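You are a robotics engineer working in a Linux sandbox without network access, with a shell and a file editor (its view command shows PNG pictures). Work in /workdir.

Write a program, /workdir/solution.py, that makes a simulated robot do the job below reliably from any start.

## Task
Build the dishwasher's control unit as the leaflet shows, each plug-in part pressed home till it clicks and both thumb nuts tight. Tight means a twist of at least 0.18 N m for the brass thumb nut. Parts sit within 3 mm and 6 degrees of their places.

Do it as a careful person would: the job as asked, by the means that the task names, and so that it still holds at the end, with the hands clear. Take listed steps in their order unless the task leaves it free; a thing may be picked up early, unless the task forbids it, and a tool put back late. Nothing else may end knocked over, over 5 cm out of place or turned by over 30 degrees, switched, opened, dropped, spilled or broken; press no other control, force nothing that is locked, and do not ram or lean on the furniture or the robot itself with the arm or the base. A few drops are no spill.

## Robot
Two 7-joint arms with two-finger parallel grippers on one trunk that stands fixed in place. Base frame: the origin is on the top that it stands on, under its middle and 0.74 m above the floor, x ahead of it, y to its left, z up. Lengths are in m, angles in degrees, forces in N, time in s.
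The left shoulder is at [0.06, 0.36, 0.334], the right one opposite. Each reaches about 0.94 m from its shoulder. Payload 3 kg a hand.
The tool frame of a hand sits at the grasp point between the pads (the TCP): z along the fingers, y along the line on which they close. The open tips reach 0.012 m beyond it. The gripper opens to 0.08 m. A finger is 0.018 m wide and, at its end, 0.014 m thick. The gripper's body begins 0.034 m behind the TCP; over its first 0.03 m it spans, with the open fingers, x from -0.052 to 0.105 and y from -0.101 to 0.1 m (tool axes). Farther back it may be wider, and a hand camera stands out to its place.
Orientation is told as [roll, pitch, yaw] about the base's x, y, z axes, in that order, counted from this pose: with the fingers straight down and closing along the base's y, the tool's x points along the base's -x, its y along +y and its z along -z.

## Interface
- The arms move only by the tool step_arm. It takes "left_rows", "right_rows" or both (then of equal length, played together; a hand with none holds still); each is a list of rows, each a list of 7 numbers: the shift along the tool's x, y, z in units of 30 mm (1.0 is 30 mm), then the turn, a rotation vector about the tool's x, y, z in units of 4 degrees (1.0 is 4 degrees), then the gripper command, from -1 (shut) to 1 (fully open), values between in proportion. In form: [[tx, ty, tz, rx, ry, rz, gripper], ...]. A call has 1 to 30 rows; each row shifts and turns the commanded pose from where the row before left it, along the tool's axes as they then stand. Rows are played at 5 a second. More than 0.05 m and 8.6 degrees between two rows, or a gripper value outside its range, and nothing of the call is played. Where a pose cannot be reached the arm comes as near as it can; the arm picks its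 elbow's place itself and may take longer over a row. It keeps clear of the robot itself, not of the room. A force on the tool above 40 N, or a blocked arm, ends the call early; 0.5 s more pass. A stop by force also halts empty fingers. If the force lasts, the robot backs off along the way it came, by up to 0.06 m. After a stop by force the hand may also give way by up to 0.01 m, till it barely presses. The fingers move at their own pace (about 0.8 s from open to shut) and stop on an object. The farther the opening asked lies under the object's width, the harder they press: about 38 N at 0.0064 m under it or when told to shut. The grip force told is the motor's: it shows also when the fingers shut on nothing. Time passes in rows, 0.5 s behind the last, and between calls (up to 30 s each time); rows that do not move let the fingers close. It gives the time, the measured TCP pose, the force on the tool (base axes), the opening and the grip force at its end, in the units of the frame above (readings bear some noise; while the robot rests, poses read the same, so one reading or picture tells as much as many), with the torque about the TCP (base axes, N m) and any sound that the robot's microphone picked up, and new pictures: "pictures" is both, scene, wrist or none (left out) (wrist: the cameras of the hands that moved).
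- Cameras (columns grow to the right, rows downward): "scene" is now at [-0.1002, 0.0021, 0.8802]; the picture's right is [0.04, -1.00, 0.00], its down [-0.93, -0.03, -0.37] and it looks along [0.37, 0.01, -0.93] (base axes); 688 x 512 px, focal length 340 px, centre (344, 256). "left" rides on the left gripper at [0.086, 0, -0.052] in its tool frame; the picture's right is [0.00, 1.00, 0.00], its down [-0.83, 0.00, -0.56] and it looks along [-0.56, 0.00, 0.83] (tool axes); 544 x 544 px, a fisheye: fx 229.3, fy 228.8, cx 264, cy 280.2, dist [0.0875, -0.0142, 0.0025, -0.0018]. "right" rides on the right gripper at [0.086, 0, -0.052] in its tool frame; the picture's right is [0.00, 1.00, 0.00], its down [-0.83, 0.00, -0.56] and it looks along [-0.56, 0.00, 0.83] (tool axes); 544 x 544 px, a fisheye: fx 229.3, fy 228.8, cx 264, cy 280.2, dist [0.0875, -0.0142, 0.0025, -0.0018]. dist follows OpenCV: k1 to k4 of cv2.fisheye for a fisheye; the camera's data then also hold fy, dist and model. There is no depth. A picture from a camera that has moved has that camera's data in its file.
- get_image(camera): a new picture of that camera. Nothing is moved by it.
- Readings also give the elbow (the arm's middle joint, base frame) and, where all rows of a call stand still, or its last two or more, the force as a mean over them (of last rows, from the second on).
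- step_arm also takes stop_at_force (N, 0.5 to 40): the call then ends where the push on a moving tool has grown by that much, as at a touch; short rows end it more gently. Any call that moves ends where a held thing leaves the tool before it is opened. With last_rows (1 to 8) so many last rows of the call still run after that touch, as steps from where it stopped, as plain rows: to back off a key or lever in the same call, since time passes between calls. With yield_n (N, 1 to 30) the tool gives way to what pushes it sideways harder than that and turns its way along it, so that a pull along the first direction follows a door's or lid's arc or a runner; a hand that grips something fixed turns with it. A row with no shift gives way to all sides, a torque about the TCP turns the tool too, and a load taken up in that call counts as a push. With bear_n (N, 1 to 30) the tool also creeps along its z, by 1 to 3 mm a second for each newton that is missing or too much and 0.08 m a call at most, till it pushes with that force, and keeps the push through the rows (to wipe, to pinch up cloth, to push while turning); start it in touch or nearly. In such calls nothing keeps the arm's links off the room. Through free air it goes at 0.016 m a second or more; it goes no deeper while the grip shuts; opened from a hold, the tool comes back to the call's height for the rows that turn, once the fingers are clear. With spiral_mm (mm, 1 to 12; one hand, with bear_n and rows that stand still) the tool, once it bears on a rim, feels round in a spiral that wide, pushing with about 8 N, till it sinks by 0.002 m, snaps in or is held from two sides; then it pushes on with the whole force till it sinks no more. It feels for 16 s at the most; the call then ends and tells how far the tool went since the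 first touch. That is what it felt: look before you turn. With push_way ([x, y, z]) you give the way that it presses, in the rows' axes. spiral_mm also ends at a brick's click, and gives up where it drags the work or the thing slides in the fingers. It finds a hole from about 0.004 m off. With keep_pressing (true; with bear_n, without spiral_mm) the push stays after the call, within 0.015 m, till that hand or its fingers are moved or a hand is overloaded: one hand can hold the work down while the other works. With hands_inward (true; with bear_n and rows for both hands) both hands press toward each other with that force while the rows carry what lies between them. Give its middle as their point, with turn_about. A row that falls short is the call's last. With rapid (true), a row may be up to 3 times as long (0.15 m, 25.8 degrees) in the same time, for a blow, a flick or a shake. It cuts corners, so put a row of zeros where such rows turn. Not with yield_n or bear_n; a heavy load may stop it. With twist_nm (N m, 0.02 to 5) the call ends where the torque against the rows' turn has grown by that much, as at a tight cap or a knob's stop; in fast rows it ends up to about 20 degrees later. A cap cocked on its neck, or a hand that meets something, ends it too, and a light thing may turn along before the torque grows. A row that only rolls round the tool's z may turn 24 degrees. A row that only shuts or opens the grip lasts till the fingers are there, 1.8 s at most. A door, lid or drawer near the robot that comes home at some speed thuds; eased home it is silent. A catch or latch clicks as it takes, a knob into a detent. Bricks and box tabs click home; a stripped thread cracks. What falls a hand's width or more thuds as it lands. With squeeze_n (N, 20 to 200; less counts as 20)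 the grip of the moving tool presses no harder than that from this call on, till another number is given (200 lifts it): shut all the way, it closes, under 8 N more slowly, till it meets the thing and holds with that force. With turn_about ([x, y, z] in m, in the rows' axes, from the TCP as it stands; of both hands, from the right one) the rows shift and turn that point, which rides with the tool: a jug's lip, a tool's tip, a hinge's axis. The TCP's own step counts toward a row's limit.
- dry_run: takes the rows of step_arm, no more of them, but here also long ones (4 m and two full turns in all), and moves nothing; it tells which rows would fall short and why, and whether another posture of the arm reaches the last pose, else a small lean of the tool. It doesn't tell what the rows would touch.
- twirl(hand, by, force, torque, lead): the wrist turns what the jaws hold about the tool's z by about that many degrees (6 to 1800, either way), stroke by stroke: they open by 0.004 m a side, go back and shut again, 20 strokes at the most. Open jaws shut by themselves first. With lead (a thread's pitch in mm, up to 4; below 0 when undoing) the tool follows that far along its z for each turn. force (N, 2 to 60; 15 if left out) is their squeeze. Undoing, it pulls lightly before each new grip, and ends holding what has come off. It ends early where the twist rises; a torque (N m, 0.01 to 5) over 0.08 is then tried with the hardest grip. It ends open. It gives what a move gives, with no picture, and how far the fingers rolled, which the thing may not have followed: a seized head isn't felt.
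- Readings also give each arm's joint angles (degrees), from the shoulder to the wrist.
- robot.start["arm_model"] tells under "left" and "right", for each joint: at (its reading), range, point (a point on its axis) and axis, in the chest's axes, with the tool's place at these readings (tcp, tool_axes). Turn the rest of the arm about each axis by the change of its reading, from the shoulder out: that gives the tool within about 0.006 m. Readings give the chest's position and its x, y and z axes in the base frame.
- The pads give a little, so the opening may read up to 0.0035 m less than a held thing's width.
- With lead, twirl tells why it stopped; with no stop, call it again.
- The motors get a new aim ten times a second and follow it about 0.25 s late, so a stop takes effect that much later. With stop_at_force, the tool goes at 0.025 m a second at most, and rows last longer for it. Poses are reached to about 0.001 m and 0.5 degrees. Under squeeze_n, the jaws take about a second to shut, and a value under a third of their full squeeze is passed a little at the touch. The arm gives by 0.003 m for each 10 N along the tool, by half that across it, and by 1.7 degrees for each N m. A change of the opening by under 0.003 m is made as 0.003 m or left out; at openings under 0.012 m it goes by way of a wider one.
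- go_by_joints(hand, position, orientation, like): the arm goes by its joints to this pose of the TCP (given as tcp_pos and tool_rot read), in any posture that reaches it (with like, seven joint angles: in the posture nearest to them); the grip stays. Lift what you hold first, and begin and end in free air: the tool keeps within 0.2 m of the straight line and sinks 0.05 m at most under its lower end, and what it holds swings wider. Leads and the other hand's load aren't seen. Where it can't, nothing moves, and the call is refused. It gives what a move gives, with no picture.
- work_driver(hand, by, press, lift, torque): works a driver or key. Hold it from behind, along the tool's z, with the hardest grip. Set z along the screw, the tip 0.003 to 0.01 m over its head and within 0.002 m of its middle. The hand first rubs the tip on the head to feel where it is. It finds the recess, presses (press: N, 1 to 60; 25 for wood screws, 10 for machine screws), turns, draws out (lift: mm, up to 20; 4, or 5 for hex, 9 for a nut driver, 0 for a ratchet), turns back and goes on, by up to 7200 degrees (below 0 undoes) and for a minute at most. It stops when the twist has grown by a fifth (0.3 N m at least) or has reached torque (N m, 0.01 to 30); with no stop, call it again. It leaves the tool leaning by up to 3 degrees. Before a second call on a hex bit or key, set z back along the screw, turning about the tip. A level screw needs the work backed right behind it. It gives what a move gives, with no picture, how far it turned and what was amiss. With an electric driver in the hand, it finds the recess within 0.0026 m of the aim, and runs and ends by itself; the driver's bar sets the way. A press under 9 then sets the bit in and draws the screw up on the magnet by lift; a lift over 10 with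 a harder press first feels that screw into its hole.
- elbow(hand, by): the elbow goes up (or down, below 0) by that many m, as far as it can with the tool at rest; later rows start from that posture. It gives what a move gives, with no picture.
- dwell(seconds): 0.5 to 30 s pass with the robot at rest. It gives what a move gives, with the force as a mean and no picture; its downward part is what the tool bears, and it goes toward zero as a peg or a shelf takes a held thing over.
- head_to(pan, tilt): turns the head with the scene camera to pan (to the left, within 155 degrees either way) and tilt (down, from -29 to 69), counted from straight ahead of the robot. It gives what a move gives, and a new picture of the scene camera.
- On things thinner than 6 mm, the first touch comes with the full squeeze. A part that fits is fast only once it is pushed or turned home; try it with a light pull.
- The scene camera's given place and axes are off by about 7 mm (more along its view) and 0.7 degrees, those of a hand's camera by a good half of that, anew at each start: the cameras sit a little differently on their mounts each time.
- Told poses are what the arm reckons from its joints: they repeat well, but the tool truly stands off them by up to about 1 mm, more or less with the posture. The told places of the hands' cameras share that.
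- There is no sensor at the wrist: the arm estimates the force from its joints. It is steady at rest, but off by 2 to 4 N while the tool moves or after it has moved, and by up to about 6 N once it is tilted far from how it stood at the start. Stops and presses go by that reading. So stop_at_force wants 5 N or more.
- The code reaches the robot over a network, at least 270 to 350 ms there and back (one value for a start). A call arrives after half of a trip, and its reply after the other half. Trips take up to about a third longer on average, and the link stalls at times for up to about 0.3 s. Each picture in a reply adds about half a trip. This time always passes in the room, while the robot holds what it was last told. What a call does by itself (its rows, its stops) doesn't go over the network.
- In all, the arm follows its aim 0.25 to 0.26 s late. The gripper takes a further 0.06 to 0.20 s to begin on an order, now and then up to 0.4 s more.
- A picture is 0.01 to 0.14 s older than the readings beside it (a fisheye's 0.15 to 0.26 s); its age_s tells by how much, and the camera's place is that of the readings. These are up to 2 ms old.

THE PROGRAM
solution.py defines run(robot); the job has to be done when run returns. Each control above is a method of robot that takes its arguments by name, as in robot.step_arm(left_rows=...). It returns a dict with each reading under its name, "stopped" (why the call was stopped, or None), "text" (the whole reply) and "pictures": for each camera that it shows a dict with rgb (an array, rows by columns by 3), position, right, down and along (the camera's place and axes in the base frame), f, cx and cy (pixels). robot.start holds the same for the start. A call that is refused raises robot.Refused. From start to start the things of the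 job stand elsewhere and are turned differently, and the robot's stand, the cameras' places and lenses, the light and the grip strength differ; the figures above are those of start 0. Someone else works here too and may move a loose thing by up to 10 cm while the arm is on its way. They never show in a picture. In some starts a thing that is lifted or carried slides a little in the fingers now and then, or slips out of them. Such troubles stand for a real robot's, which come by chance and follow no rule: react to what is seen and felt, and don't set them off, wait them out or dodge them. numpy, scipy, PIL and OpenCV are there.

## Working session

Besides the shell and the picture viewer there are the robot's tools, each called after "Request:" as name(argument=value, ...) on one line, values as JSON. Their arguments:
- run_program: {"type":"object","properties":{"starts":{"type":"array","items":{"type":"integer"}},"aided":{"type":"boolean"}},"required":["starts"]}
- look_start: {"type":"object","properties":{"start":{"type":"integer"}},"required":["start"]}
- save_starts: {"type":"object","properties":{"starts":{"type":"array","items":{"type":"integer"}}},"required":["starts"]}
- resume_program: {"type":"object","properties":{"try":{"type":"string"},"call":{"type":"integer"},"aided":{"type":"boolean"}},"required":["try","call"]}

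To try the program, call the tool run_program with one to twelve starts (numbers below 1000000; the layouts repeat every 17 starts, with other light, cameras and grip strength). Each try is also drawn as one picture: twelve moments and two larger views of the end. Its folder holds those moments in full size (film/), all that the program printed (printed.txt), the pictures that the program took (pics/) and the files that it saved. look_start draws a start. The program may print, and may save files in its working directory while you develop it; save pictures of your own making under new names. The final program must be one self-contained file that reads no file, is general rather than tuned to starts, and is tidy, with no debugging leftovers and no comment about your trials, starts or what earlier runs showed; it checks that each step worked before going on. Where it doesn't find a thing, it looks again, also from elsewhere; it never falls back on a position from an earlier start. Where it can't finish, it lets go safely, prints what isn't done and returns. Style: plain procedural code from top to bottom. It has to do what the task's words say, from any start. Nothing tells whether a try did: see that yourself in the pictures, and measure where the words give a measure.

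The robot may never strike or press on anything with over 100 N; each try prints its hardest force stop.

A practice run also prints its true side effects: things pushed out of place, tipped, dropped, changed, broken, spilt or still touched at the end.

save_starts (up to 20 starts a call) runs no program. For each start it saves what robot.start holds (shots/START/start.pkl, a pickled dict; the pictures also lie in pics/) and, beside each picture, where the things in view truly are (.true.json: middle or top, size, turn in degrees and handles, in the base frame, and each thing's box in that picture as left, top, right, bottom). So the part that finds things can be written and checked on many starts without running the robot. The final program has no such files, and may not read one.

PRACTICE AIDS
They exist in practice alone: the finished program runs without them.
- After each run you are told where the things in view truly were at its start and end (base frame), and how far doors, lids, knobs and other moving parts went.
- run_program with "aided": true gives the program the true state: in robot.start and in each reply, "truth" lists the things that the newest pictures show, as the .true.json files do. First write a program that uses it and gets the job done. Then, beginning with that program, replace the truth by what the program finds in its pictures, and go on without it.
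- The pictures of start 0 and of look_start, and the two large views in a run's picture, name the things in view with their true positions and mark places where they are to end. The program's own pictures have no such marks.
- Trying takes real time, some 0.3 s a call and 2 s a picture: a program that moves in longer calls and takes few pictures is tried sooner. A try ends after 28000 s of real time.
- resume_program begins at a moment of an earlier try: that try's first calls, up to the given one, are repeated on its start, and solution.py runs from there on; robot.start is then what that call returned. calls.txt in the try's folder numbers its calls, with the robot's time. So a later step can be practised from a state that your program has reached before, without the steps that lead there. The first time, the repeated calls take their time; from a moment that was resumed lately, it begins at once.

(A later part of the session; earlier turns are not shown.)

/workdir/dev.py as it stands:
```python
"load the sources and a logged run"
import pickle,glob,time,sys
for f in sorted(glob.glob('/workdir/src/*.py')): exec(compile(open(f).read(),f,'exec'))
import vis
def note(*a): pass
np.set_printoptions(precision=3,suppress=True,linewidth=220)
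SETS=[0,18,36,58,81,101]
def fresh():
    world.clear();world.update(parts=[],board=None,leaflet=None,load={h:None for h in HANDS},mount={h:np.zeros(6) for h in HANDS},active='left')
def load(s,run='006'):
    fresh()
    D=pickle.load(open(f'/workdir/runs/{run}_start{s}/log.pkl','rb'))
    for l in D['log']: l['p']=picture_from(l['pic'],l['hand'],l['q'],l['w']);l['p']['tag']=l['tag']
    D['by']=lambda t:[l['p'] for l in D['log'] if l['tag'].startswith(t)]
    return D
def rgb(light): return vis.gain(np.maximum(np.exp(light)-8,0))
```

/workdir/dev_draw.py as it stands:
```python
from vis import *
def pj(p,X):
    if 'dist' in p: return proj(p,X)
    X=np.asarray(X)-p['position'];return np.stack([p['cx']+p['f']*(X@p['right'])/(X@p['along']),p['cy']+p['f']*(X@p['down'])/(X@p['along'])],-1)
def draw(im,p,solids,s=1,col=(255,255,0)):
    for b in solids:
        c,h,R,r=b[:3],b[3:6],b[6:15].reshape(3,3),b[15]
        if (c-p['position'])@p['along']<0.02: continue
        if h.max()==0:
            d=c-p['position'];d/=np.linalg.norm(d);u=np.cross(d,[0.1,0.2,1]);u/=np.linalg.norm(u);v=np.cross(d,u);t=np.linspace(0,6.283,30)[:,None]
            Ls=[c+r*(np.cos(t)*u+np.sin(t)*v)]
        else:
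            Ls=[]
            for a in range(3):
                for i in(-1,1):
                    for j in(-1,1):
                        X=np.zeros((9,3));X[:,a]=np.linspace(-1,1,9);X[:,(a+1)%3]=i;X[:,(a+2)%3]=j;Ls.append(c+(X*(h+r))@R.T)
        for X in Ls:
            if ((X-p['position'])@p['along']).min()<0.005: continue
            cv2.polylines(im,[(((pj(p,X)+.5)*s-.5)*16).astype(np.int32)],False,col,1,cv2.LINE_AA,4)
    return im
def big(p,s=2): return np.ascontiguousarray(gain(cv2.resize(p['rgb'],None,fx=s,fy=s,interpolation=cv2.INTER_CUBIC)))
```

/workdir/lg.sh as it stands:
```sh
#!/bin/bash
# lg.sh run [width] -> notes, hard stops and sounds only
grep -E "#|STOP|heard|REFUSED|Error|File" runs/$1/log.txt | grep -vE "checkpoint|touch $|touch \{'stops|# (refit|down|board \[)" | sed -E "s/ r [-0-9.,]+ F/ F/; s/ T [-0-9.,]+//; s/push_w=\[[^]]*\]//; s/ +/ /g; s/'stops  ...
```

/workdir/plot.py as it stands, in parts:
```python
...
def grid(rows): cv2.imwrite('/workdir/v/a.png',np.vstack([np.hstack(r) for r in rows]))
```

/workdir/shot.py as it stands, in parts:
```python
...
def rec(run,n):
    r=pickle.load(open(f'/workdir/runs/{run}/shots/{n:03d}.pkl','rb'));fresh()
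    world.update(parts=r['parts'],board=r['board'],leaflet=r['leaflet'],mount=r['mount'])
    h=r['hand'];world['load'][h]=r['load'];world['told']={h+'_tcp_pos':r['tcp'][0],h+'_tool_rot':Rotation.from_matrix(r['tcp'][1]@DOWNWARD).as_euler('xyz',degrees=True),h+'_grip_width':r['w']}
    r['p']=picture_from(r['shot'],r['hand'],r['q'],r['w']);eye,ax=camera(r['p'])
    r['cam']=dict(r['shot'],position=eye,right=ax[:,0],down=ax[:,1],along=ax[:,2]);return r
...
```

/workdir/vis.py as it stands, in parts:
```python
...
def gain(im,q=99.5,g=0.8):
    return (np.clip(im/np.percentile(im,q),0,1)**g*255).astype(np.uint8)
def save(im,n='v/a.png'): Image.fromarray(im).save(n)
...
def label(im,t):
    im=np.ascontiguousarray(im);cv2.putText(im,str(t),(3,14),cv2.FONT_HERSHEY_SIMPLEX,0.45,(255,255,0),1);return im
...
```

Request:
run_program(starts=[57,22,25,27,28,67])

```text
start 57: the program ran to its end; ended at 2150 s after 855 calls; force stops 1, the hardest at 58 N; side effects: none; picture: runs/019_start57/film.png
truly, at the start (base frame, m): control board chassis middle [0.241, 0.156, 0.042], turned 2.0 degrees; spacer post middle [0.171, 0.354, 0.026], turned -166.0 degrees; spacer post middle [0.358, 0.398, 0.026], turned 82.0 degrees; splash guard middle [0.465, 0.0, 0.012], turned -91.0 degrees; small relay middle [0.461, 0.188, 0.01], turned 92.0 degrees; small relay middle [0.433, 0.306, 0.01], turned -120.0 degrees; small relay middle [0.37, 0.505, 0.01], turned -29.0 degrees; heater relay middle [0.296, 0.394, 0.016], turned -92.0 degrees; red fuse plug middle [0.32, -0.35, 0.007], turned 179.0 degrees; yellow fuse plug middle [0.223, -0.168, 0.007], turned -14.0 degrees; white jumper middle [0.252, -0.28, 0.008], turned 109.0 degrees; blue jumper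 middle [0.194, -0.067, 0.008], turned -42.0 degrees; program module middle [0.501, 0.362, 0.008], turned 94.0 degrees; capacitor can middle [0.17, -0.274, 0.014], turned -59.0 degrees; round buzzer middle [0.316, -0.001, 0.01], turned 51.0 degrees; brass thumb nut middle [0.296, -0.123, 0.007], turned 134.0 degrees
truly, at the end (base frame, m): control board chassis middle [0.241, 0.153, 0.042], turned 1.0 degrees; spacer post middle [0.368, 0.155, 0.038], turned 82.0 degrees; splash guard middle [0.243, 0.153, 0.076], turned 1.0 degrees; small relay middle [0.165, 0.152, 0.026], turned 1.0 degrees; small relay middle [0.213, 0.153, 0.026], turned 1.0 degrees; small relay middle [0.261, 0.154, 0.026], turned 1.0 degrees; heater relay middle [0.319, 0.155, 0.028], turned -179.0 degrees; red fuse plug middle [0.162, 0.102, 0.025], turned 1.0 degrees; yellow fuse plug middle [0.206, 0.103, 0.025], turned -179.0 degrees; white jumper middle [0.268, 0.104, 0.028], turned 2.0 degrees; blue jumper middle [0.316, 0.105, 0.028], turned 1.0 degrees; program module middle [0.329, 0.205, 0.028], turned 1.0 degrees; capacitor can middle [0.222, 0.205, 0.034], turned -4.0 degrees; round buzzer middle [0.276, 0.206, 0.022], turned 52.0 degrees; brass thumb nut middle [0.115, 0.151, 0.074], turned 143.0 degrees; brass thumb nut middle [0.367, 0.156, 0.074], turned -88.0 degrees
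All parts are fitted.
t 2149.7 cpu 139

start 22: the program ran to its end; ended at 2301 s after 895 calls; force stops 0; side effects: none; picture: runs/019_start22/film.png
truly, at the start (base frame, m): control board chassis middle [0.305, 0.08, 0.042], turned -90.0 degrees; spacer post middle [0.084, 0.217, 0.026], turned 12.0 degrees; splash guard middle [0.465, 0.08, 0.012], turned -89.0 degrees; small relay middle [0.35, 0.308, 0.01], turned 151.0 degrees; small relay middle [0.287, 0.309, 0.01], turned -45.0 degrees; small relay middle [0.156, 0.163, 0.01], turned -81.0 degrees; heater relay middle [0.454, 0.387, 0.016], turned 146.0 degrees; red fuse plug middle [0.124, 0.1, 0.007], turned -77.0 degrees; yellow fuse plug middle [0.055, -0.219, 0.007], turned 106.0 degrees; white jumper middle [0.255, -0.341, 0.008], turned -174.0 degrees; blue jumper middle [0.404, -0.099, 0.008], turned 134.0 degrees; program module middle [0.387, 0.397, 0.008], turned -44.0 degrees; capacitor can middle [0.235, -0.235, 0.014], turned -2.0 degrees; round buzzer middle [0.149, -0.058, 0.01], turned -101.0 degrees; brass thumb nut middle [0.306, -0.237, 0.007], turned -128.0 degrees; brass thumb nut middle [0.371, -0.297, 0.007], turned -149.0 degrees
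truly, at the end (base frame, m): control board chassis middle [0.302, 0.079, 0.042], turned -91.0 degrees; spacer post middle [0.3, -0.048, 0.038], turned -43.0 degrees; spacer post middle [0.303, 0.204, 0.038], turned -45.0 degrees; splash guard middle [0.302, 0.079, 0.076], turned -91.0 degrees; small relay middle [0.302, 0.107, 0.026], turned -91.0 degrees; small relay middle [0.301, 0.058, 0.026], turned 89.0 degrees; small relay middle [0.302, 0.155, 0.026], turned -91.0 degrees; heater relay middle [0.301, 0.0, 0.028], turned 89.0 degrees; red fuse plug middle [0.253, 0.159, 0.025], turned -91.0 degrees; yellow fuse plug middle [0.252, 0.115, 0.025], turned 90.0 degrees; white jumper middle [0.252, 0.053, 0.028], turned -91.0 degrees; blue jumper middle [0.251, 0.005, 0.028], turned 89.0 degrees; program module middle [0.351, -0.01, 0.028], turned 89.0 degrees; capacitor can middle [0.355, 0.096, 0.035], turned 78.0 degrees; round buzzer middle [0.353, 0.042, 0.022], turned -76.0 degrees; brass thumb nut middle [0.303, 0.205, 0.074], turned -102.0 degrees
All parts are fitted.
t 2301.2 cpu 169

start 25: the program ran to its end; ended at 5042 s after 2454 calls; force stops 0; side effects: none; picture: runs/019_start25/film.png
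truly, at the start (base frame, m): control board chassis middle [0.308, -0.044, 0.042], turned -88.0 degrees; spacer post middle [0.125, 0.097, 0.026], turned -134.0 degrees; spacer post middle [0.473, 0.219, 0.026], turned 120.0 degrees; splash guard middle [0.465, -0.02, 0.012], turned -89.0 degrees; small relay middle [0.42, 0.325, 0.01], turned 79.0 degrees; small relay middle [0.264, 0.363, 0.01], turned 48.0 degrees; small relay middle [0.242, 0.251, 0.01], turned 168.0 degrees; heater relay middle [0.222, 0.138, 0.016], turned 68.0 degrees; red fuse plug middle [0.19, -0.247, 0.007], turned 90.0 degrees; yellow fuse plug middle [0.435, -0.341, 0.007], turned -20.0 degrees; white jumper middle [0.374, -0.29, 0.008], turned 25.0 degrees; blue jumper middle [0.172, -0.119, 0.008], turned 157.0 degrees; program module middle [0.325, 0.214, 0.008], turned -53.0 degrees; capacitor can middle [0.081, -0.218, 0.014], turned 78.0 degrees; round buzzer middle [0.166, -0.33, 0.01], turned 161.0 degrees; brass thumb nut middle [0.316, -0.275, 0.007], turned 57.0 degrees
truly, at the end (base frame, m): control board chassis middle [0.308, -0.044, 0.042], turned -88.0 degrees; spacer post middle [0.125, 0.097, 0.026], turned -134.0 degrees; spacer post middle [0.473, 0.219, 0.026], turned 120.0 degrees; splash guard middle [0.465, -0.02, 0.012], turned -89.0 degrees; small relay middle [0.264, 0.363, 0.01], turned 48.0 degrees; small relay middle [0.306, 0.032, 0.026], turned 92.0 degrees; heater relay middle [0.222, 0.138, 0.016], turned 68.0 degrees; red fuse plug middle [0.19, -0.247, 0.007], turned 90.0 degrees; yellow fuse plug middle [0.435, -0.341, 0.007], turned -20.0 degrees; white jumper middle [0.374, -0.29, 0.008], turned 25.0 degrees; blue jumper middle [0.172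, -0.119, 0.008], turned 157.0 degrees; program module middle [0.36, -0.131, 0.028], turned -88.0 degrees; capacitor can middle [0.36, -0.024, 0.035], turned -33.0 degrees; round buzzer middle [0.361, -0.079, 0.022], turned 128.0 degrees; brass thumb nut middle [0.316, -0.275, 0.007], turned 57.0 degrees; brass thumb nut middle [0.395, -0.229, 0.007], turned -159.0 degrees
Stopped: the small relay can't be found or fitted.
Not done: small relay, small relay, heater relay, yellow fuse, red fuse, blue jumper, white jumper, spacer, spacer, guard, thumb nut, thumb nut
t 5041.8 cpu 995

start 27: the program ran to its end; ended at 2086 s after 783 calls; force stops 0; side effects: none; picture: runs/019_start27/film.png
truly, at the start (base frame, m): control board chassis middle [0.3, 0.003, 0.042], turned -85.0 degrees; spacer post middle [0.312, 0.387, 0.026], turned 44.0 degrees; spacer post middle [0.303, 0.279, 0.026], turned 176.0 degrees; splash guard middle [0.456, -0.018, 0.012], turned -90.0 degrees; small relay middle [0.138, 0.096, 0.01], turned -170.0 degrees; small relay middle [0.361, 0.384, 0.01], turned 11.0 degrees; small relay middle [0.122, 0.027, 0.01], turned 85.0 degrees; heater relay middle [0.32, 0.214, 0.016], turned 97.0 degrees; red fuse plug middle [0.304, -0.217, 0.007], turned 129.0 degrees; yellow fuse plug middle [0.352, -0.495, 0.007], turned -41.0 degrees; white jumper middle [0.244, -0.404, 0.008], turned 64.0 degrees; blue jumper middle [0.13, -0.08, 0.008], turned -53.0 degrees; program module middle [0.467, 0.255, 0.008], turned -40.0 degrees; capacitor can middle [0.403, -0.207, 0.014], turned 13.0 degrees; round buzzer middle [0.465, -0.245, 0.01], turned 17.0 degrees; brass thumb nut middle [0.498, -0.347, 0.007], turned 119.0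 degrees
truly, at the end (base frame, m): control board chassis middle [0.301, -0.002, 0.042], turned -85.0 degrees; spacer post middle [0.311, -0.128, 0.038], turned -44.0 degrees; spacer post middle [0.291, 0.123, 0.038], turned -179.0 degrees; splash guard middle [0.301, -0.003, 0.076], turned -85.0 degrees; small relay middle [0.295, 0.074, 0.026], turned -86.0 degrees; small relay middle [0.303, -0.022, 0.026], turned -85.0 degrees; small relay middle [0.299, 0.026, 0.026], turned -85.0 degrees; heater relay middle [0.307, -0.08, 0.028], turned 95.0 degrees; red fuse plug middle [0.245, 0.074, 0.025], turned -85.0 degrees; yellow fuse plug middle [0.248, 0.03, 0.026], turned -85.0 degrees; white jumper middle [0.253, -0.032, 0.028], turned 95.0 degrees; blue jumper middle [0.257, -0.08, 0.028], turned 93.0 degrees; program module middle [0.358, -0.086, 0.028], turned -85.0 degrees; capacitor can middle [0.351, 0.02, 0.034], turned -88.0 degrees; round buzzer middle [0.356, -0.033, 0.022], turned -45.0 degrees; brass thumb nut middle [0.311, -0.127, 0.074], turned 139.0 degrees
All parts are fitted.
t 2086.2 cpu 138

start 28: the program ran to its end; ended at 2083 s after 768 calls; force stops 0; side effects: none; picture: runs/019_start28/film.png
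truly, at the start (base frame, m): control board chassis middle [0.185, -0.04, 0.042], turned -81.0 degrees; spacer post middle [0.366, 0.134, 0.026], turned -151.0 degrees; spacer post middle [0.309, 0.301, 0.026], turned -153.0 degrees; splash guard middle [0.465, -0.02, 0.012], turned -89.0 degrees; small relay middle [0.271, 0.228, 0.01], turned -74.0 degrees; small relay middle [0.424, 0.172, 0.01], turned -28.0 degrees; small relay middle [0.458, 0.307, 0.01], turned -122.0 degrees; heater relay middle [0.331, 0.071, 0.016], turned 101.0 degrees; red fuse plug middle [0.139, -0.239, 0.007], turned -164.0 degrees; yellow fuse plug middle [0.285, -0.403, 0.007], turned 42.0 degrees; white jumper middle [0.321, -0.349, 0.008], turned -1.0 degrees; blue jumper middle [0.338, -0.132, 0.008], turned 25.0 degrees; program module middle [0.478, 0.206, 0.008], turned 175.0 degrees; capacitor can middle [0.41, -0.283, 0.014], turned 9.0 degrees; round buzzer middle [0.28, -0.294, 0.01], turned 127.0 degrees; brass thumb nut middle [0.4, -0.384, 0.007], turned -146.0 degrees
truly, at the end (base frame, m): control board chassis middle [0.182, -0.037, 0.042], turned -80.0 degrees; spacer post middle [0.161, 0.087, 0.038], turned -112.0 degrees; spacer post middle [0.205, -0.161, 0.038], turned -26.0 degrees; splash guard middle [0.182, -0.036, 0.076], turned -80.0 degrees; small relay middle [0.169, 0.038, 0.026], turned -79.0 degrees; small relay middle [0.178, -0.01, 0.026], turned -78.0 degrees; small relay middle [0.186, -0.057, 0.026], turned -80.0 degrees; heater relay middle [0.196, -0.114, 0.028], turned -80.0 degrees; red fuse plug middle [0.119, 0.033, 0.025], turned 100.0 degrees; yellow fuse plug middle [0.127, -0.01, 0.025], turned -80.0 degrees; white jumper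 middle [0.138, -0.071, 0.028], turned 100.0 degrees; blue jumper middle [0.146, -0.119, 0.028], turned -80.0 degrees; program module middle [0.247, -0.115, 0.029], turned -80.0 degrees; capacitor can middle [0.231, -0.01, 0.034], turned 116.0 degrees; round buzzer middle [0.24, -0.064, 0.022], turned 151.0 degrees; brass thumb nut middle [0.204, -0.161, 0.074], turned -140.0 degrees
All parts are fitted.
t 2083.1 cpu 166

start 67: the program ran to its end; ended at 2539 s after 940 calls; force stops 1, the hardest at 40 N; side effects: none; picture: runs/019_start67/film.png
truly, at the start (base frame, m): control board chassis middle [0.223, -0.063, 0.042], turned 137.0 degrees; splash guard middle [0.343, 0.032, 0.012], turned -44.0 degrees; small relay middle [0.001, 0.167, 0.01], turned 143.0 degrees; small relay middle [0.184, 0.186, 0.01], turned 27.0 degrees; heater relay middle [0.073, 0.047, 0.016], turned 29.0 degrees; red fuse plug middle [0.306, -0.322, 0.007], turned -140.0 degrees; yellow fuse plug middle [0.575, -0.101, 0.007], turned -92.0 degrees; white jumper middle [0.138, -0.228, 0.008], turned 33.0 degrees; blue jumper middle [0.468, -0.097, 0.008], turned 66.0 degrees; program module middle [0.068, 0.183, 0.008], turned 100.0 degrees; capacitor can middle [0.493, -0.277, 0.014], turned 121.0 degrees; round buzzer middle [0.481, -0.441, 0.01], turned -26.0 degrees; brass thumb nut middle [0.429, -0.199, 0.007], turned 12.0 degrees; brass thumb nut middle [0.557, -0.336, 0.007], turned 59.0 degrees; control unit leaflet middle [0.448, 0.137, 0.133], turned -45.0 degrees
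truly, at the end (base frame, m): control board chassis middle [0.222, -0.062, 0.042], turned 138.0 degrees; spacer post middle [0.315, -0.146, 0.038], turned 74.0 degrees; spacer post middle [0.127, 0.022, 0.038], turned 156.0 degrees; splash guard middle [0.222, -0.063, 0.076], turned 139.0 degrees; small relay middle [0.243, -0.081, 0.026], turned -42.0 degrees; small relay middle [0.207, -0.049, 0.026], turned -42.0 degrees; small relay middle [0.278, -0.113, 0.026], turned -42.0 degrees; heater relay middle [0.163, -0.01, 0.028], turned 139.0 degrees; red fuse plug middle [0.315, -0.078, 0.025], turned -42.0 degrees; yellow fuse plug middle [0.282, -0.049, 0.025], turned -42.0 degrees; white jumper middle [0.235, -0.008, 0.028], turned -42.0 degrees; blue jumper middle [0.2, 0.024, 0.028], turned -42.0 degrees; program module middle [0.123, -0.041, 0.028], turned -41.0 degrees; capacitor can middle [0.201, -0.113, 0.034], turned -31.0 degrees; round buzzer middle [0.16, -0.077, 0.022], turned -68.0 degrees; brass thumb nut middle [0.316, -0.146, 0.074], turned -34.0 degrees
All parts are fitted.
t 2538.4 cpu 392
```

```bash
cd /workdir; ./lg.sh 019_start25 170 | sed -n 1,400p | grep -n "" | sed -n '40,110p'
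```

```text
40: # pressed True [0.206 0.398 0. ]
41: # plan small relay (-76, 0) [0.242 0.25 0.01 ] [ 1. -0.2 -0. ] ('right', False, False, (2.0))
42:216 go_by_joints right REFUSED it found no way there; nothing moved 45,43,24,100,23,51,-121 -> 37,41,26,86,30,88,52
43: # plan small relay (-76, 0) [0.263 0.225 0.013] [-0. 0. 1.] ('right', True, False, (6.1))
44: # first stop [-0.513 -0.188 5.385]
45: # spiral [-0.213 -0.188 4.585]
46: # spiral [-0.213 -0.188 4.585]
47:241 526s step_ r (7, -1.0) bear_n=30.0 p 315.5,32.6,34.0 F -8,-8,30 w 20.0 {'heard': 'snap'}
48: # pressed True [ 0.487 -0.188 -0.615]
49: # plan small relay (-28, 0) [0.419 0.325 0.01 ] [-0.2 -1. 0. ] ('right', False, False, (2.5))
50: # plan small relay (-28, 0) [0.315 0.225 0.013] [-0. -0. 1.] ('right', True, False, (3.8))
51:269 582s go_by r p 366.2,205.7,275.4 F -0,0,1 w 0.0 STOP: stopped (right hand): the held thing left the tool; the commanded pose is now the measured one {'heard': 'thud',
52: # lost [0.368 0.208 0.262]
53: # stray small relay [ 0.403 -0.037 0.013] [-0.03 1. 0.05] 1.98 0.54 [59, 60, 61, 62, 63, 64, 65, 66, 67, 68]
54: # plan small relay (-28, 0) [ 0.403 -0.037 0.013] [-0. 1. 0.1] ('left', False, 'rough', (1.6))
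55: # wrong width 0.0
56: # stray small relay [ 0.403 -0.037 0.013] [-0.17 -0.03 0.99] 1.98 0.55 [73, 74, 75, 76, 77, 78, 79, 80, 81, 82]
57: # plan small relay (-28, 0) [ 0.403 -0.037 0.013] [-0.2 -0. 1. ] ('right', False, 'rough', (1.7))
58: # wrong width 0.0
59: # stray small relay [ 0.404 -0.037 0.012] [0.94 0.02 0.33] 2.01 0.53 [87, 88, 89, 90, 91, 92, 93, 94, 95, 96]
60: # plan small relay (-28, 0) [ 0.404 -0.037 0.012] [0.9 0. 0.3] ('right', False, 'rough', (2.2))
61: # wrong width 0.0
62: # stray small relay [ 0.404 -0.036 0.012] [-0.94 -0.01 -0.34] 2.03 0.54 [101, 102, 103, 104, 105, 106, 107, 108, 109, 110]
63: # plan small relay (-28, 0) [ 0.404 -0.036 0.012] [-0.9 -0. -0.3] ('left', False, 'rough', (1.9))
64: # wrong width 0.0
65: # stray small relay [ 0.404 -0.038 0.012] [-0.93 -0.04 -0.36] 2.03 0.53 [115, 116, 117, 118, 119, 120, 121, 122, 123, 124]
66: # plan small relay (-28, 0) [ 0.404 -0.038 0.012] [-0.9 -0. -0.4] ('right', False, 'rough', (3.1))
67: # wrong width 0.0
68: # stray small relay [ 0.403 -0.036 0.013] [0.07 1. 0.01] 1.94 0.54 [129, 130, 131, 132, 133, 134, 135, 136, 137, 138]
69: # plan small relay (-28, 0) [ 0.403 -0.036 0.013] [0.1 1. 0. ] ('left', False, 'rough', (3.5))
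70: # wrong width 0.0
71: # stray small relay [ 0.404 -0.037 0.012] [-0.94 -0. -0.33] 2.02 0.53 [143, 144, 145, 146, 147, 148, 149, 150, 151, 152]
72: # plan small relay (-28, 0) [ 0.404 -0.037 0.012] [-0.9 -0. -0.3] ('right', False, 'rough', (4.4))
73: # wrong width 0.0
74: # stray small relay [ 0.403 -0.035 0.013] [ 0.14 -0.09 -0.99] 1.94 0.54 [157, 158, 159, 160, 161, 162, 163, 164, 165, 166]
75: # plan small relay (-28, 0) [ 0.403 -0.035 0.013] [ 0.1 -0.1 -1. ] ('left', False, 'rough', (4.8))
76: # wrong width 0.0
77: # stray small relay [ 0.403 -0.036 0.016] [ 0.94 -0. 0.34] 1.99 0.53 [171, 172, 173, 174, 175, 176, 177, 178, 179, 180]
78: # plan small relay (-28, 0) [ 0.403 -0.036 0.016] [ 0.9 -0. 0.3] ('right', False, 'rough', (2.8))
79: # wrong width 0.0
80: # stray small relay [ 0.403 -0.037 0.016] [ 0.94 -0.02 0.34] 1.98 0.53 [185, 186, 187, 188, 189, 190, 191, 192, 193, 194]
81: # plan small relay (-28, 0) [ 0.403 -0.037 0.016] [ 0.9 -0. 0.3] ('left', False, 'rough', (3.3))
82: # wrong width 0.0
83: # stray small relay [ 0.404 -0.037 0.012] [0.93 0.04 0.35] 2.01 0.53 [199, 200, 201, 202, 203, 204, 205, 206, 207, 208]
84: # plan small relay (-28, 0) [ 0.404 -0.037 0.012] [0.9 0. 0.4] ('right', False, 'rough', (4.3))
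85: # wrong width 0.0
86: # stray small relay [ 0.404 -0.038 0.012] [-0.93 -0.03 -0.36] 2.0 0.52 [213, 214, 215, 216, 217, 218, 219, 220, 221, 222]
87: # plan small relay (-28, 0) [ 0.404 -0.038 0.012] [-0.9 -0. -0.4] ('left', False, 'rough', (4.5))
88: # wrong width 0.0
89: # stray small relay [ 0.403 -0.036 0.013] [ 0.16 0. -0.99] 1.95 0.54 [227, 228, 229, 230, 231, 232, 233, 234, 235, 236]
90: # plan small relay (-28, 0) [ 0.403 -0.036 0.013] [ 0.2 0. -1. ] ('left', False, 'rough', (5.0))
91: # wrong width 0.0
92: # stray small relay [ 0.404 -0.036 0.012] [-0.93 -0.03 -0.36] 2.05 0.53 [241, 242, 243, 244, 245, 246, 247, 248, 249, 250]
93: # plan small relay (-28, 0) [ 0.404 -0.036 0.012] [-0.9 -0. -0.4] ('right', False, 'rough', (4.4))
94: # wrong width 0.0
95: # stray small relay [ 0.405 -0.037 0.012] [ 0.01 -1. -0.04] 2.03 0.53 [255, 256, 257, 258, 259, 260, 261, 262, 263, 264]
96: # plan small relay (-28, 0) [ 0.405 -0.037 0.012] [ 0. -1. -0.] ('left', False, 'rough', (4.3))
97: # wrong width 0.0
98: # stray small relay [ 0.404 -0.037 0.012] [ 0.94 -0. 0.34] 2.04 0.52 [269, 270, 271, 272, 273, 274, 275, 276, 277, 278]
99: # plan small relay (-28, 0) [ 0.404 -0.037 0.012] [ 0.9 -0. 0.3] ('right', False, 'rough', (5.1))
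100: # wrong width 0.0
101: # stray small relay [ 0.404 -0.035 0.012] [-0.94 -0.01 -0.33] 2.04 0.53 [283, 284, 285, 286, 287, 288, 289, 290, 291, 292]
102: # plan small relay (-28, 0) [ 0.404 -0.035 0.012] [-0.9 -0. -0.3] ('left', False, 'rough', (5.4))
103: # wrong width 0.0
104: # stray small relay [ 0.405 -0.036 0.012] [-0.03 1. 0.03] 2.0 0.53 [297, 298, 299, 300, 301, 302, 303, 304, 305, 306]
105: # plan small relay (-28, 0) [ 0.405 -0.036 0.012] [-0. 1. 0.] ('right', False, 'rough', (5.1))
106: # wrong width 0.0
107: # stray small relay [ 0.405 -0.036 0.012] [-0.02 1. 0.01] 1.99 0.53 [311, 312, 313, 314, 315, 316, 317, 318, 319, 320]
108: # plan small relay (-28, 0) [ 0.405 -0.036 0.012] [-0. 1. 0.] ('left', False, 'rough', (5.6))
109: # wrong width 0.0
110: # stray small relay [ 0.403 -0.038 0.016] [ 0.93 -0.06 0.36] 1.98 0.52 [325, 326, 327, 328, 329, 330, 331, 332, 333, 334]
```

```bash
cd /workdir && for s in 57 67; do n=$(grep -n "passed its limit" runs/019_start$s/log.txt | head -1 | cut -d: -f1); sed -n "$((n-9)),$((n+5))p" runs/019_start$s/log.txt | sed -E "s/ T [-0-9.,]+//; s/push_w=\[[^]]*\]//" | cut -c1-190; echo; done; grep -c "fingers lag" runs/019_*/log.txt; grep -h "# twirl" runs/019_*/log.txt | awk '{printf "%s/%s ", $3,$4}'
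```

```text
   # board [-0.03  -0.479  0.055]
664 1418s step_ l (1, -1.0)  p 316.9,105.3,101.5 r -0.2,-0.1,-88.5 F 0,3,-0 w 13.9  
665 1420s step_ l (5, -1.0) stop_a=7.0 p 317.0,105.5,52.7 r -0.2,-0.1,-88.5 F 1,2,1 w 13.9  
666 1423s step_ l (13, -1.0) stop_a=7.0 p 316.4,105.7,42.0 r -0.2,-0.1,-88.5 F 1,1,0 w 13.9 STOP: stopped in row 10 touch 
   # first stop [-0.425  0.252  5.099]
667 1426s step_ l (7, -1.0) bear_n=14.0  p 316.4,105.8,41.8 r 0.0,-0.2,-88.5 F -2,4,13 w 13.9  
   # spiral [-0.425  0.352  4.899]
   # spiral [-0.425  0.352  4.899]
668 1428s step_ l (7, -1.0) bear_n=22.0  p 316.4,105.9,41.7 r 0.1,-0.4,-88.5 F -4,6,21 w 13.9  
669 1429s step_ l (7, -1.0) bear_n=30.0  p 316.1,106.5,36.2 r 0.0,-0.2,-88.5 F -0,3,4 w 13.9 STOP: stopped in row 3 (left hand): the force on the tool passed its limit at 58 N (the readings 
   # pressed True [-0.725  1.052 -0.701]
670 1430s step_ l (1, -0.53)  p 316.1,106.6,36.1 r 0.0,-0.1,-88.5 F 1,1,0 w 19.1  {'stops so far': '1, the hardest at 58 N'}
671 1432s step_ l (3, -0.53)  p 316.5,105.9,101.9 r 0.0,-0.2,-88.5 F 0,2,-0 w 19.1  {'stops so far': '1, the hardest at 58 N'}
672 pic 120 left
   # board [-0.061  0.562 -0.078]

725 pic 128 left
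   # refit [0.75 0.3  0.  ] 1.96
726 1679s step_ l (2, -0.03) stop_a=7.0 p 415.2,-302.4,54.3 r 0.1,0.1,-90.0 F -1,1,1 w 38.9  
727 1682s step_ l (13, -0.03) stop_a=7.0 p 415.3,-302.7,15.4 r 0.1,0.1,-90.0 F -3,2,1 w 38.9  
728 1684s step_ l (1, -1.0)  p 415.3,-302.7,15.5 r 0.1,0.1,-90.0 F -3,2,2 w 22.1  
729 1686s step_ l (6, -1.0)  p 415.1,-302.2,79.0 r 0.2,0.0,-89.5 F -2,3,0 w 22.1  
730 1688s go_by l   p 365.3,-274.8,79.9 r 0.1,0.1,-149.7 F -3,1,1 w 22.1  
731 1689s step_ l (1, -1.0)  p 365.3,-274.8,79.4 r 0.1,0.1,-150.2 F -3,0,1 w 22.1  
732 1692s step_ l (3, -1.0) stop_a=7.0 p 364.9,-275.0,27.3 r 0.1,0.1,-150.2 F -1,1,2 w 22.1  
733 1696s step_ l (13, -1.0) stop_a=5 p 364.8,-275.1,15.2 r 0.1,0.1,-150.2 F -2,0,1 w 22.1 STOP: stopped in row 13 (left hand): the force on the tool passed its limit at 40 N (the readings a
   # down [-0.038 -0.006 -0.301]
734 1697s step_ l (1, -0.18)  p 364.8,-275.0,15.0 r 0.1,0.1,-150.2 F -1,0,0 w 33.1  {'stops so far': '1, the hardest at 40 N'}
735 1698s step_ l (3, -0.18)  p 364.9,-275.0,79.5 r 0.1,0.1,-150.2 F -1,0,-0 w 33.1  {'stops so far': '1, the hardest at 40 N'}
736 pic 129 left
   # refit [ 1.2  -0.15  0.  ] 1.78

runs/019_start22/log.txt:0
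runs/019_start25/log.txt:0
runs/019_start27/log.txt:0
runs/019_start28/log.txt:0
runs/019_start57/log.txt:0
runs/019_start67/log.txt:0
1.5/0 3.0/0 4.5/0 6.0/0 6.0/1 6.1/2 1.5/0 3.0/0 4.5/0 6.0/0 6.1/1 6.1/2 1.5/0 3.0/0 4.5/0 6.0/0 6.1/1 6.6/2 1.5/0 3.0/0 4.5/0 6.0/0 6.0/1 6.0/2 1.5/0 3.0/0 4.5/0 6.0/0 6.0/1 6.0/2 1.5/0 3.0/0 4.5/0 6.0/0 6.0/1 6.1/2 1.5/0 3.0/0 4.5/0 6.0/0 6.1/1 6.2/2 1.5/0 3.0/0 4.5/0 6.0/0 6.1/1 6.3/2 1.5/0 3.0/0 4.5/0 6.0/0 6.0/1 6.0/2 1.5/0 3.0/0 4.5/0 6.0/0 6.0/1 6.1/2 
```

View /workdir/runs/019_start25/film.png

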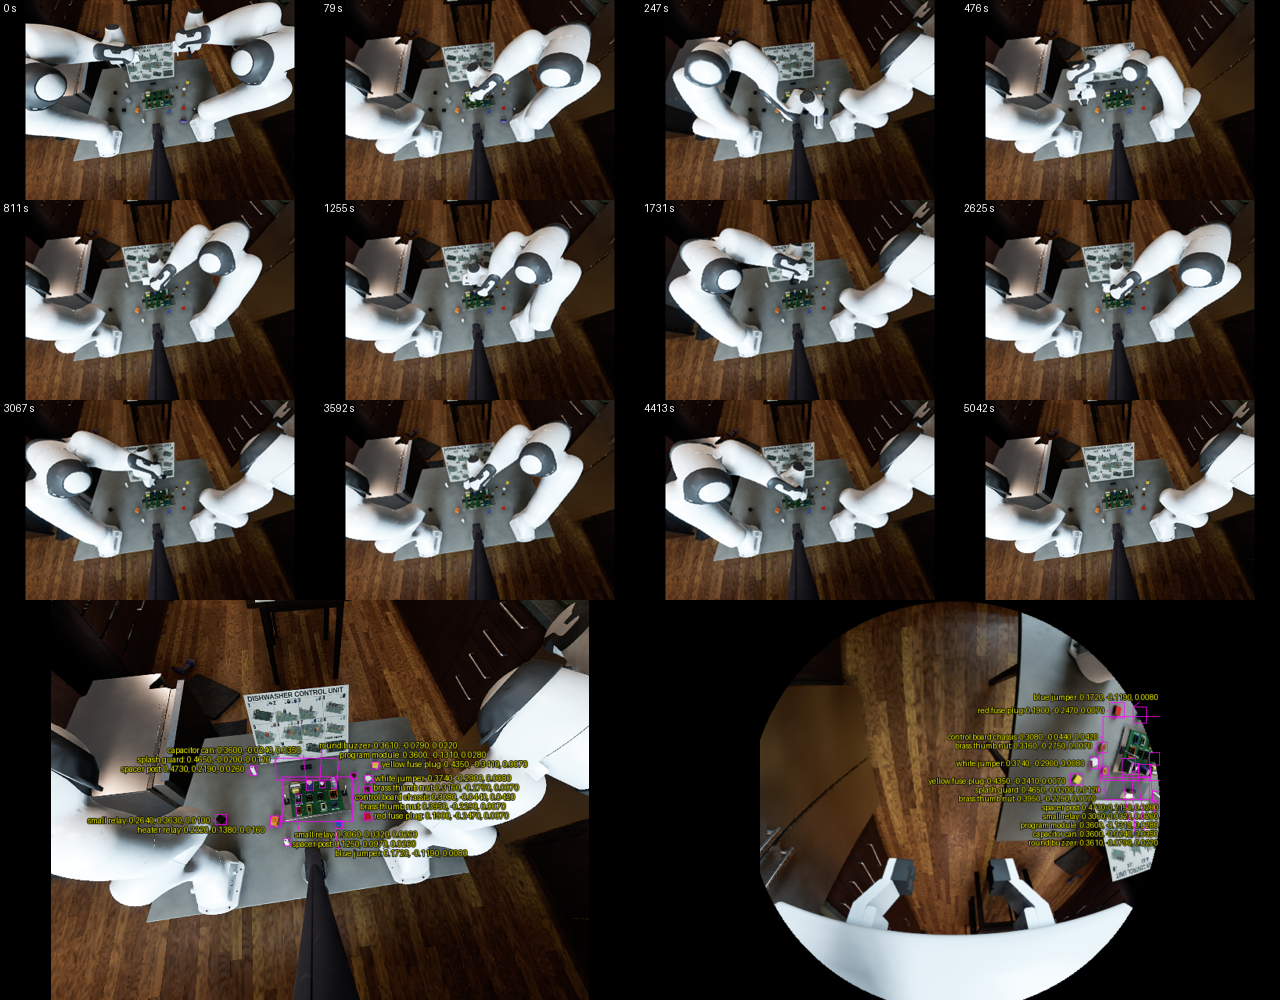

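```bash
cd /workdir && n=$(grep -n "# lost" runs/019_start25/log.txt | head -1 | cut -d: -f1); sed -n "$((n-9)),$((n+18))p" runs/019_start25/log.txt | sed -E "s/ T [-0-9.,]+//; s/push_w=\[[^]]*\]//" | cut -c1-150; cat vis.py | head -40
```

```text
262 569s go_by r   p 319.5,222.2,90.7 r -0.1,24.1,-30.2 F 2,-1,1 w 37.3  
263 570s step_ r (1, 0.08)  p 319.5,222.3,90.9 r -0.1,24.1,-30.2 F 2,-1,1 w 43.3  
264 pic 55 right
   # refit [ 0.75 -0.6   0.  ] 2.1
265 573s step_ r (2, 0.08) stop_a=7.0 p 319.3,222.8,64.5 r -0.1,24.1,-30.2 F 2,-0,4 w 43.3  
266 576s step_ r (13, 0.08) stop_a=7.0 p 320.0,222.6,26.2 r -0.1,24.1,-30.2 F 2,1,3 w 43.3  
267 578s step_ r (1, -1.0)  p 320.0,222.6,26.3 r -0.1,24.1,-30.2 F 2,0,3 w 27.4  
268 580s step_ r (6, -1.0)  p 319.0,222.3,90.7 r -0.1,24.1,-30.2 F 1,0,2 w 27.4  
269 582s go_by r   p 366.2,205.7,275.4 r 6.7,-4.7,22.8 F -0,0,1 w 0.0 STOP: stopped (right hand): the held thing left the tool; the commanded pose is 
   # lost [0.368 0.208 0.262]
270 584s step_ r (1, -1.0)  p 365.8,205.1,273.3 r 6.6,-4.6,22.8 F 1,0,1 w 0.0  
271 585s step_ r (1, 1.0)  p 365.8,205.0,273.1 r 6.6,-4.6,22.8 F 0,0,1 w 80.0  
   # checkpoint call 271 cpu 72 [('small relay', (-28, 0))]
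272 588s go_by r   p 364.1,212.4,154.0 r -0.1,16.3,-55.1 F 2,0,2 w 80.0  
273 pic 56 right
274 590s go_by r   p 362.2,210.4,154.0 r -0.1,16.0,-22.5 F -0,-0,2 w 80.0  
275 pic 57 right
276 593s go_by r   p 363.8,203.3,154.0 r 0.0,16.0,55.3 F 1,0,1 w 80.0  
277 pic 58 right
278 596s go_by r   p 339.4,-31.7,183.9 r 0.2,29.1,15.2 F 1,-0,2 w 80.0  
279 pic 59 right
280 600s go_by r   p 313.4,-47.8,119.2 r -0.2,6.1,100.2 F 2,-2,2 w 80.0  
281 pic 60 right
282 602s go_by r   p 309.2,-47.3,118.8 r 0.0,6.2,59.4 F 0,-0,2 w 80.0  
283 pic 61 right
284 605s go_by r   p 303.5,-38.6,118.3 r 0.2,6.2,-10.3 F 2,-2,1 w 80.0  
285 pic 62 right
286 608s go_by r   p 350.1,-39.8,121.7 r 0.0,32.5,0.1 F -0,-1,1 w 80.0  
import numpy as np, cv2, pickle
from PIL import Image
def proj(p,X):
    X=np.asarray(X,float)-p['position']
    x,y,z=X@p['right'],X@p['down'],X@p['along']
    r=np.hypot(x,y)+1e-12;t=np.arctan2(r,z);k=p['dist'];t2=t*t
    d=t*(1+t2*(k[0]+t2*(k[1]+t2*(k[2]+t2*k[3]))))/r
    return np.stack([p['cx']+p['f']*x*d,p['cy']+p['fy']*y*d],-1)
def plane(p,o,u,v,W,H,s):
    a,b=np.meshgrid((np.arange(W)-W/2)*s,(np.arange(H)-H/2)*s)
    X=np.array(o)+a[...,None]*np.array(u)+b[...,None]*np.array(v)
    m=proj(p,X).astype(np.float32)
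    return cv2.remap(p['rgb'],m[...,0],m[...,1],cv2.INTER_CUBIC)
def gain(im,q=99.5,g=0.8):
    return (np.clip(im/np.percentile(im,q),0,1)**g*255).astype(np.uint8)
def save(im,n='v/a.png'): Image.fromarray(im).save(n)
def pin(p,c,size=0.07,N=300,up=(0,0,1)):
    c=np.array(c,float);d=c-p['position'];d/=np.linalg.norm(d)
    u=np.cross(d,up);
    if np.linalg.norm(u)<0.1: u=-p['right']
    u/=np.linalg.norm(u);v=np.cross(d,u)
    return plane(p,c,u,v,N,N,size/N)
def grid(ims,n):
    ims=list(ims)
    while len(ims)%n: ims.append(np.zeros_like(ims[0]))
    return np.vstack([np.hstack(ims[i:i+n]) for i in range(0,len(ims),n)])
def label(im,t):
    im=np.ascontiguousarray(im);cv2.putText(im,str(t),(3,14),cv2.FONT_HERSHEY_SIMPLEX,0.45,(255,255,0),1);return im
def ticks(im,s,step=5,big=10,x0=0,y0=0):
    "s mm per px; grid labels in mm about the centre (x right, y up)"
    im=np.ascontiguousarray(im);H,Wd=im.shape[:2];ov=im.copy()
    for k in range(-1000,1001,step):
        x=int(round(Wd/2+(k-x0)/s));y=int(round(H/2-(k-y0)/s))
        if k%big==0:
            cv2.line(ov,(x,0),(x,H),(255,255,0),1);cv2.line(ov,(0,y),(Wd,y),(255,255,0),1)
            cv2.putText(im,str(k),(x+1,10),0,0.35,(255,0,0),1);cv2.putText(im,str(k),(0,y-1),0,0.35,(255,0,0),1)
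    return cv2.addWeighted(im,0.8,ov,0.2,0)
```

```bash
cd /workdir && export OMP_NUM_THREADS=1 && cat > t30.py <<'E'
exec(open('/workdir/shot.py').read())
ims=[vis.label(vis.gain(rec('019_start25',n)['shot']['rgb']),n) for n in (56,57,58,59,62,64)]
vis.save(vis.grid(ims,3))
E
python3 t30.py
```

```text
(no output)
```

View /workdir/v/a.png

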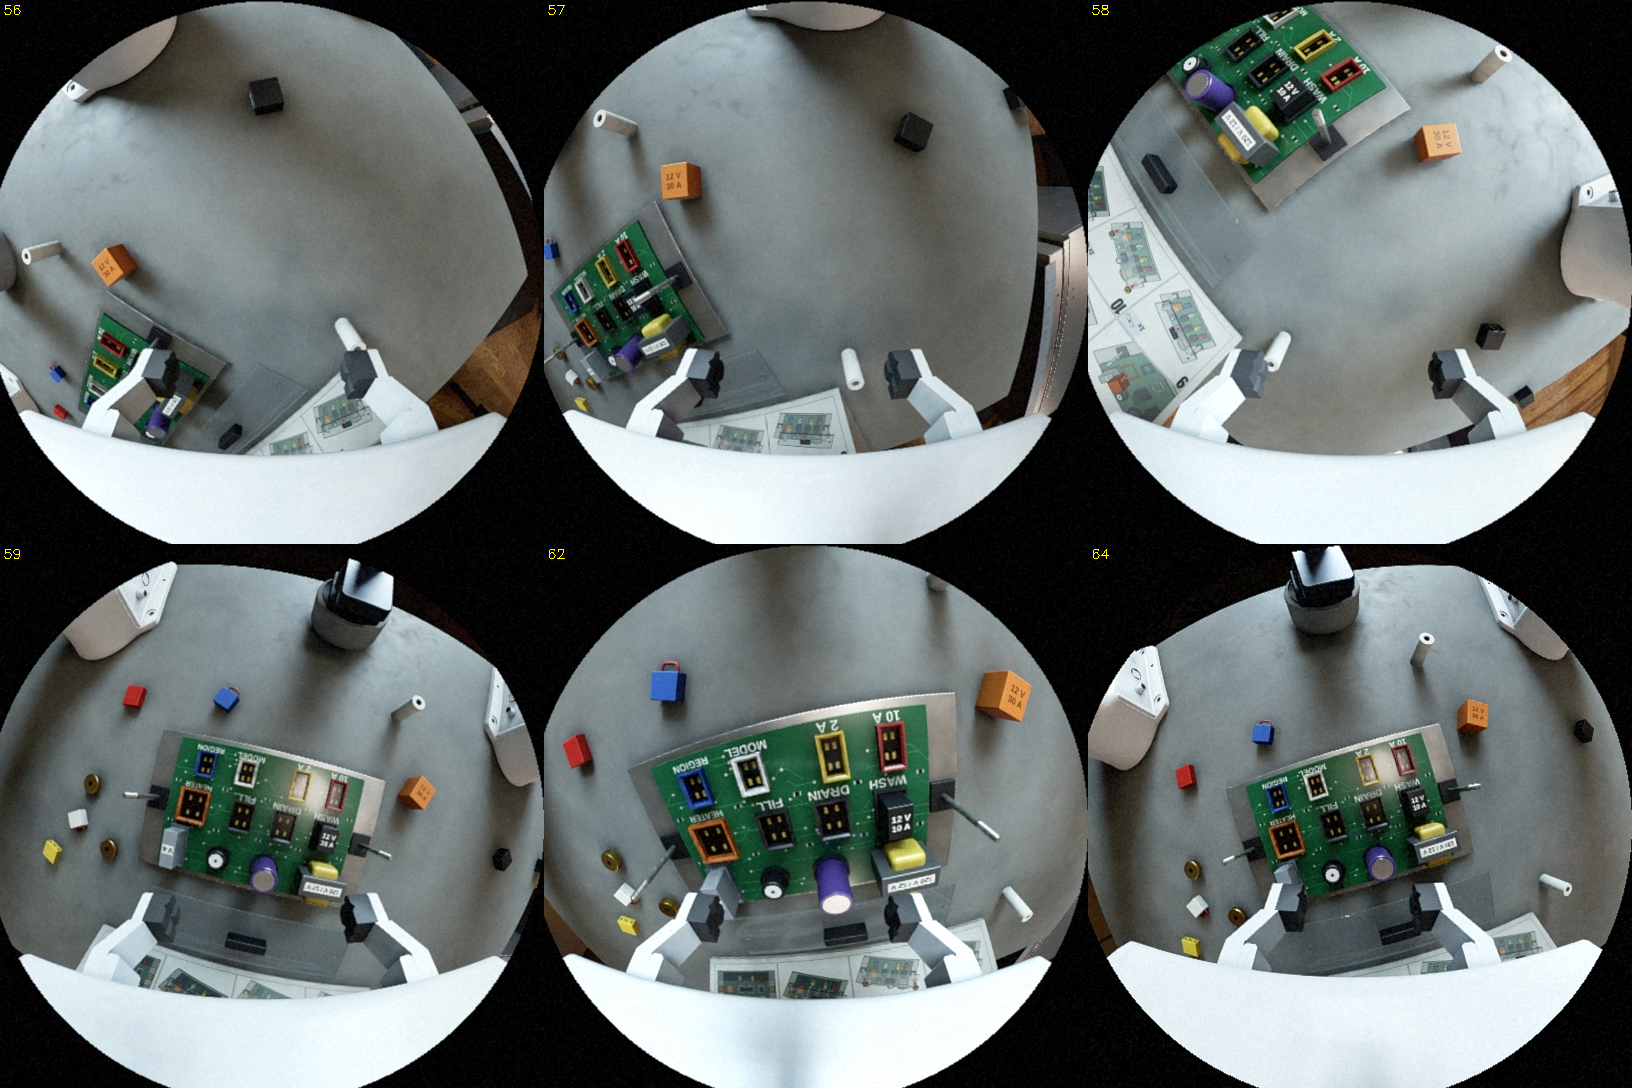

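```bash
cd /workdir && python3 - <<'E'
import re,glob
for f in sorted(glob.glob('runs/0[01]*/log.txt')):
    L=open(f).read().split('\n');tot=sum('# plan' in l for l in L)
    for i,l in enumerate(L):
        if '# lost' in l:
            prev=[x for x in L[max(0,i-6):i] if re.match(r'\d+ \d+s',x)]
            pz=[re.search(r' p (\S+)',x)[1] for x in prev[-2:]]
            nxt=next((x for x in L[i+1:] if '# found' in x or '# stray' in x),'')
            kind=[x for x in L[:i] if '# plan' in x][-1].split('(')[0][10:]
            print(f[5:-8],tot,kind,prev[-1].split()[2],pz,'->',re.sub(r' +',' ',nxt)[3:75], 'DROP' if 'DROP' in ''.join(L[i-4:i]) else '')
E
```

```text
010_start24 5 capacitor  step_ ['225.7,38.1,71.2', '225.5,37.7,68.5'] ->  
010_start26 44 program module  step_ ['537.8,388.5,17.7', '536.8,389.3,59.6'] -> found program module [0.543 0.389 0.008] [-0.5 0.8 0. ] 1.56 
010_start26 44 spacer  step_ ['314.6,300.1,113.1', '315.4,300.2,65.9'] -> found spacer [0.316 0.3 0.026] [0. 0. 1.] 1.34 
014_start19 55 buzzer  step_ ['339.9,-154.0,25.1', '341.6,-152.1,70.1'] -> found buzzer [ 0.339 -0.148 0.01 ] [0. 0. 1.] 1.54 
017_start40 30 buzzer  step_ ['276.0,209.3,37.3', '276.2,209.4,45.7'] -> stray buzzer [0.245 0.191 0.023] [0.8 0.6 0.08] 3.2 0.75 [29, 30, 31, 32 
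017_start50 85 capacitor  go_by ['389.3,-274.9,105.1', '328.9,-244.0,115.5'] -> found capacitor [ 0.444 -0.35 0.014] [0.2 1. 0. ] 1.16 
017_start50 85 capacitor  go_by ['443.9,-350.6,86.2', '497.7,-285.3,204.3'] -> found capacitor [ 0.498 -0.284 0.022] [0. 0. 1.] 1.33 
017_start50 85 small relay  go_by ['467.4,-317.0,193.5', '404.9,-272.3,90.8'] -> found small relay [ 0.441 -0.297 0.01 ] [1. 0.2 0. ] 1.49 
017_start50 85 blue jumper  go_by ['374.5,-274.5,82.4', '474.2,-283.4,190.1'] -> found blue jumper [ 0.331 -0.333 0.007] [0.7 0.7 0. ] 1.39 
017_start50 85 white jumper  go_by ['141.9,-224.9,84.1', '306.4,-287.9,118.1'] -> found white jumper [ 0.427 -0.282 0.007] [-0.1 1. 0. ] 1.22 
017_start50 85 guard  step_ ['344.1,33.3,22.3', '344.1,33.4,87.3'] -> found guard [0.342 0.033 0.014] [0. 0. 1.] 1.53 
017_start50 85 thumb nut  go_by ['317.4,-144.9,146.4', '318.9,-147.4,135.0'] -> stray thumb nut [ 0.328 -0.146 0.076] [-0.28 0.18 -0.94] 3.01 0.49 [203, 
017_start50 85 thumb nut  step_ ['327.9,-146.2,86.3', '328.2,-145.6,131.4'] -> stray thumb nut [ 0.329 -0.147 0.076] [-0.26 0.28 -0.92] 3.06 0.5 [217,  
017_start50 85 thumb nut  go_by ['327.8,-145.1,148.9', '388.4,-152.3,126.1'] -> stray thumb nut [ 0.303 -0.182 0.042] [-0.59 -0.76 0.28] 2.99 0.6 [231,  
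017_start52 37 capacitor  step_ ['412.0,-401.6,21.1', '412.0,-401.0,74.0'] -> found capacitor [ 0.422 -0.41 0.014] [-0.8 0.6 0. ] 1.22 
017_start52 37 small relay  step_ ['293.1,-255.8,21.0', '293.5,-257.2,86.1'] -> found small relay [ 0.29 -0.252 0.01 ] [0.8 0.6 0. ] 1.41 
019_start22 41 small relay  step_ ['439.5,-198.9,26.0', '438.4,-198.8,81.8'] -> found small relay [ 0.417 -0.191 0.013] [0. 0. 1.] 1.41 
019_start22 41 heater relay  step_ ['461.3,380.1,22.6', '460.3,379.4,87.3'] -> found heater relay [0.504 0.46 0.015] [0. 0. 1.] 1.39 
019_start22 41 heater relay  go_by ['631.3,347.0,315.8', '415.5,313.2,87.8'] -> found heater relay [0.42 0.336 0.014] [-0.3 0.9 0. ] 1.42 
019_start25 69 small relay  go_by ['319.0,222.3,90.7', '366.2,205.7,275.4'] -> stray small relay [ 0.403 -0.037 0.013] [-0.03 1. 0.05] 1.98 0.54 [59, 6 
019_start27 37 blue jumper  step_ ['298.5,-295.0,85.0', '298.6,-294.7,52.5'] -> found blue jumper [ 0.296 -0.298 0.007] [-0.5 0.9 0. ] 1.45 
019_start28 35 program module  step_ ['476.3,207.5,15.9', '475.6,207.4,80.6'] -> found program module [0.47 0.207 0.008] [0.9 0.4 0. ] 1.55 
019_start28 35 program module  go_by ['414.8,-249.7,94.0', '246.8,-118.2,106.2'] -> stray program module [ 0.248 -0.119 0.034] [0.07 0.06 1. ] 3.39 0.69 [51 
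019_start28 35 spacer  go_by ['308.2,301.4,111.5', '417.1,274.3,266.1'] -> found spacer [0.446 0.334 0.009] [0.7 0.7 0. ] 1.38 
019_start67 57 small relay  go_by ['128.8,155.7,83.2', '206.3,113.2,81.0'] -> found small relay [0.168 0.151 0.01 ] [0.5 0.9 0. ] 1.51 
019_start67 57 blue jumper  go_by ['467.7,-101.3,80.4', '467.7,-101.3,80.0'] -> found blue jumper [ 0.442 -0.178 0.011] [0. 0. 1.] 1.35 
```

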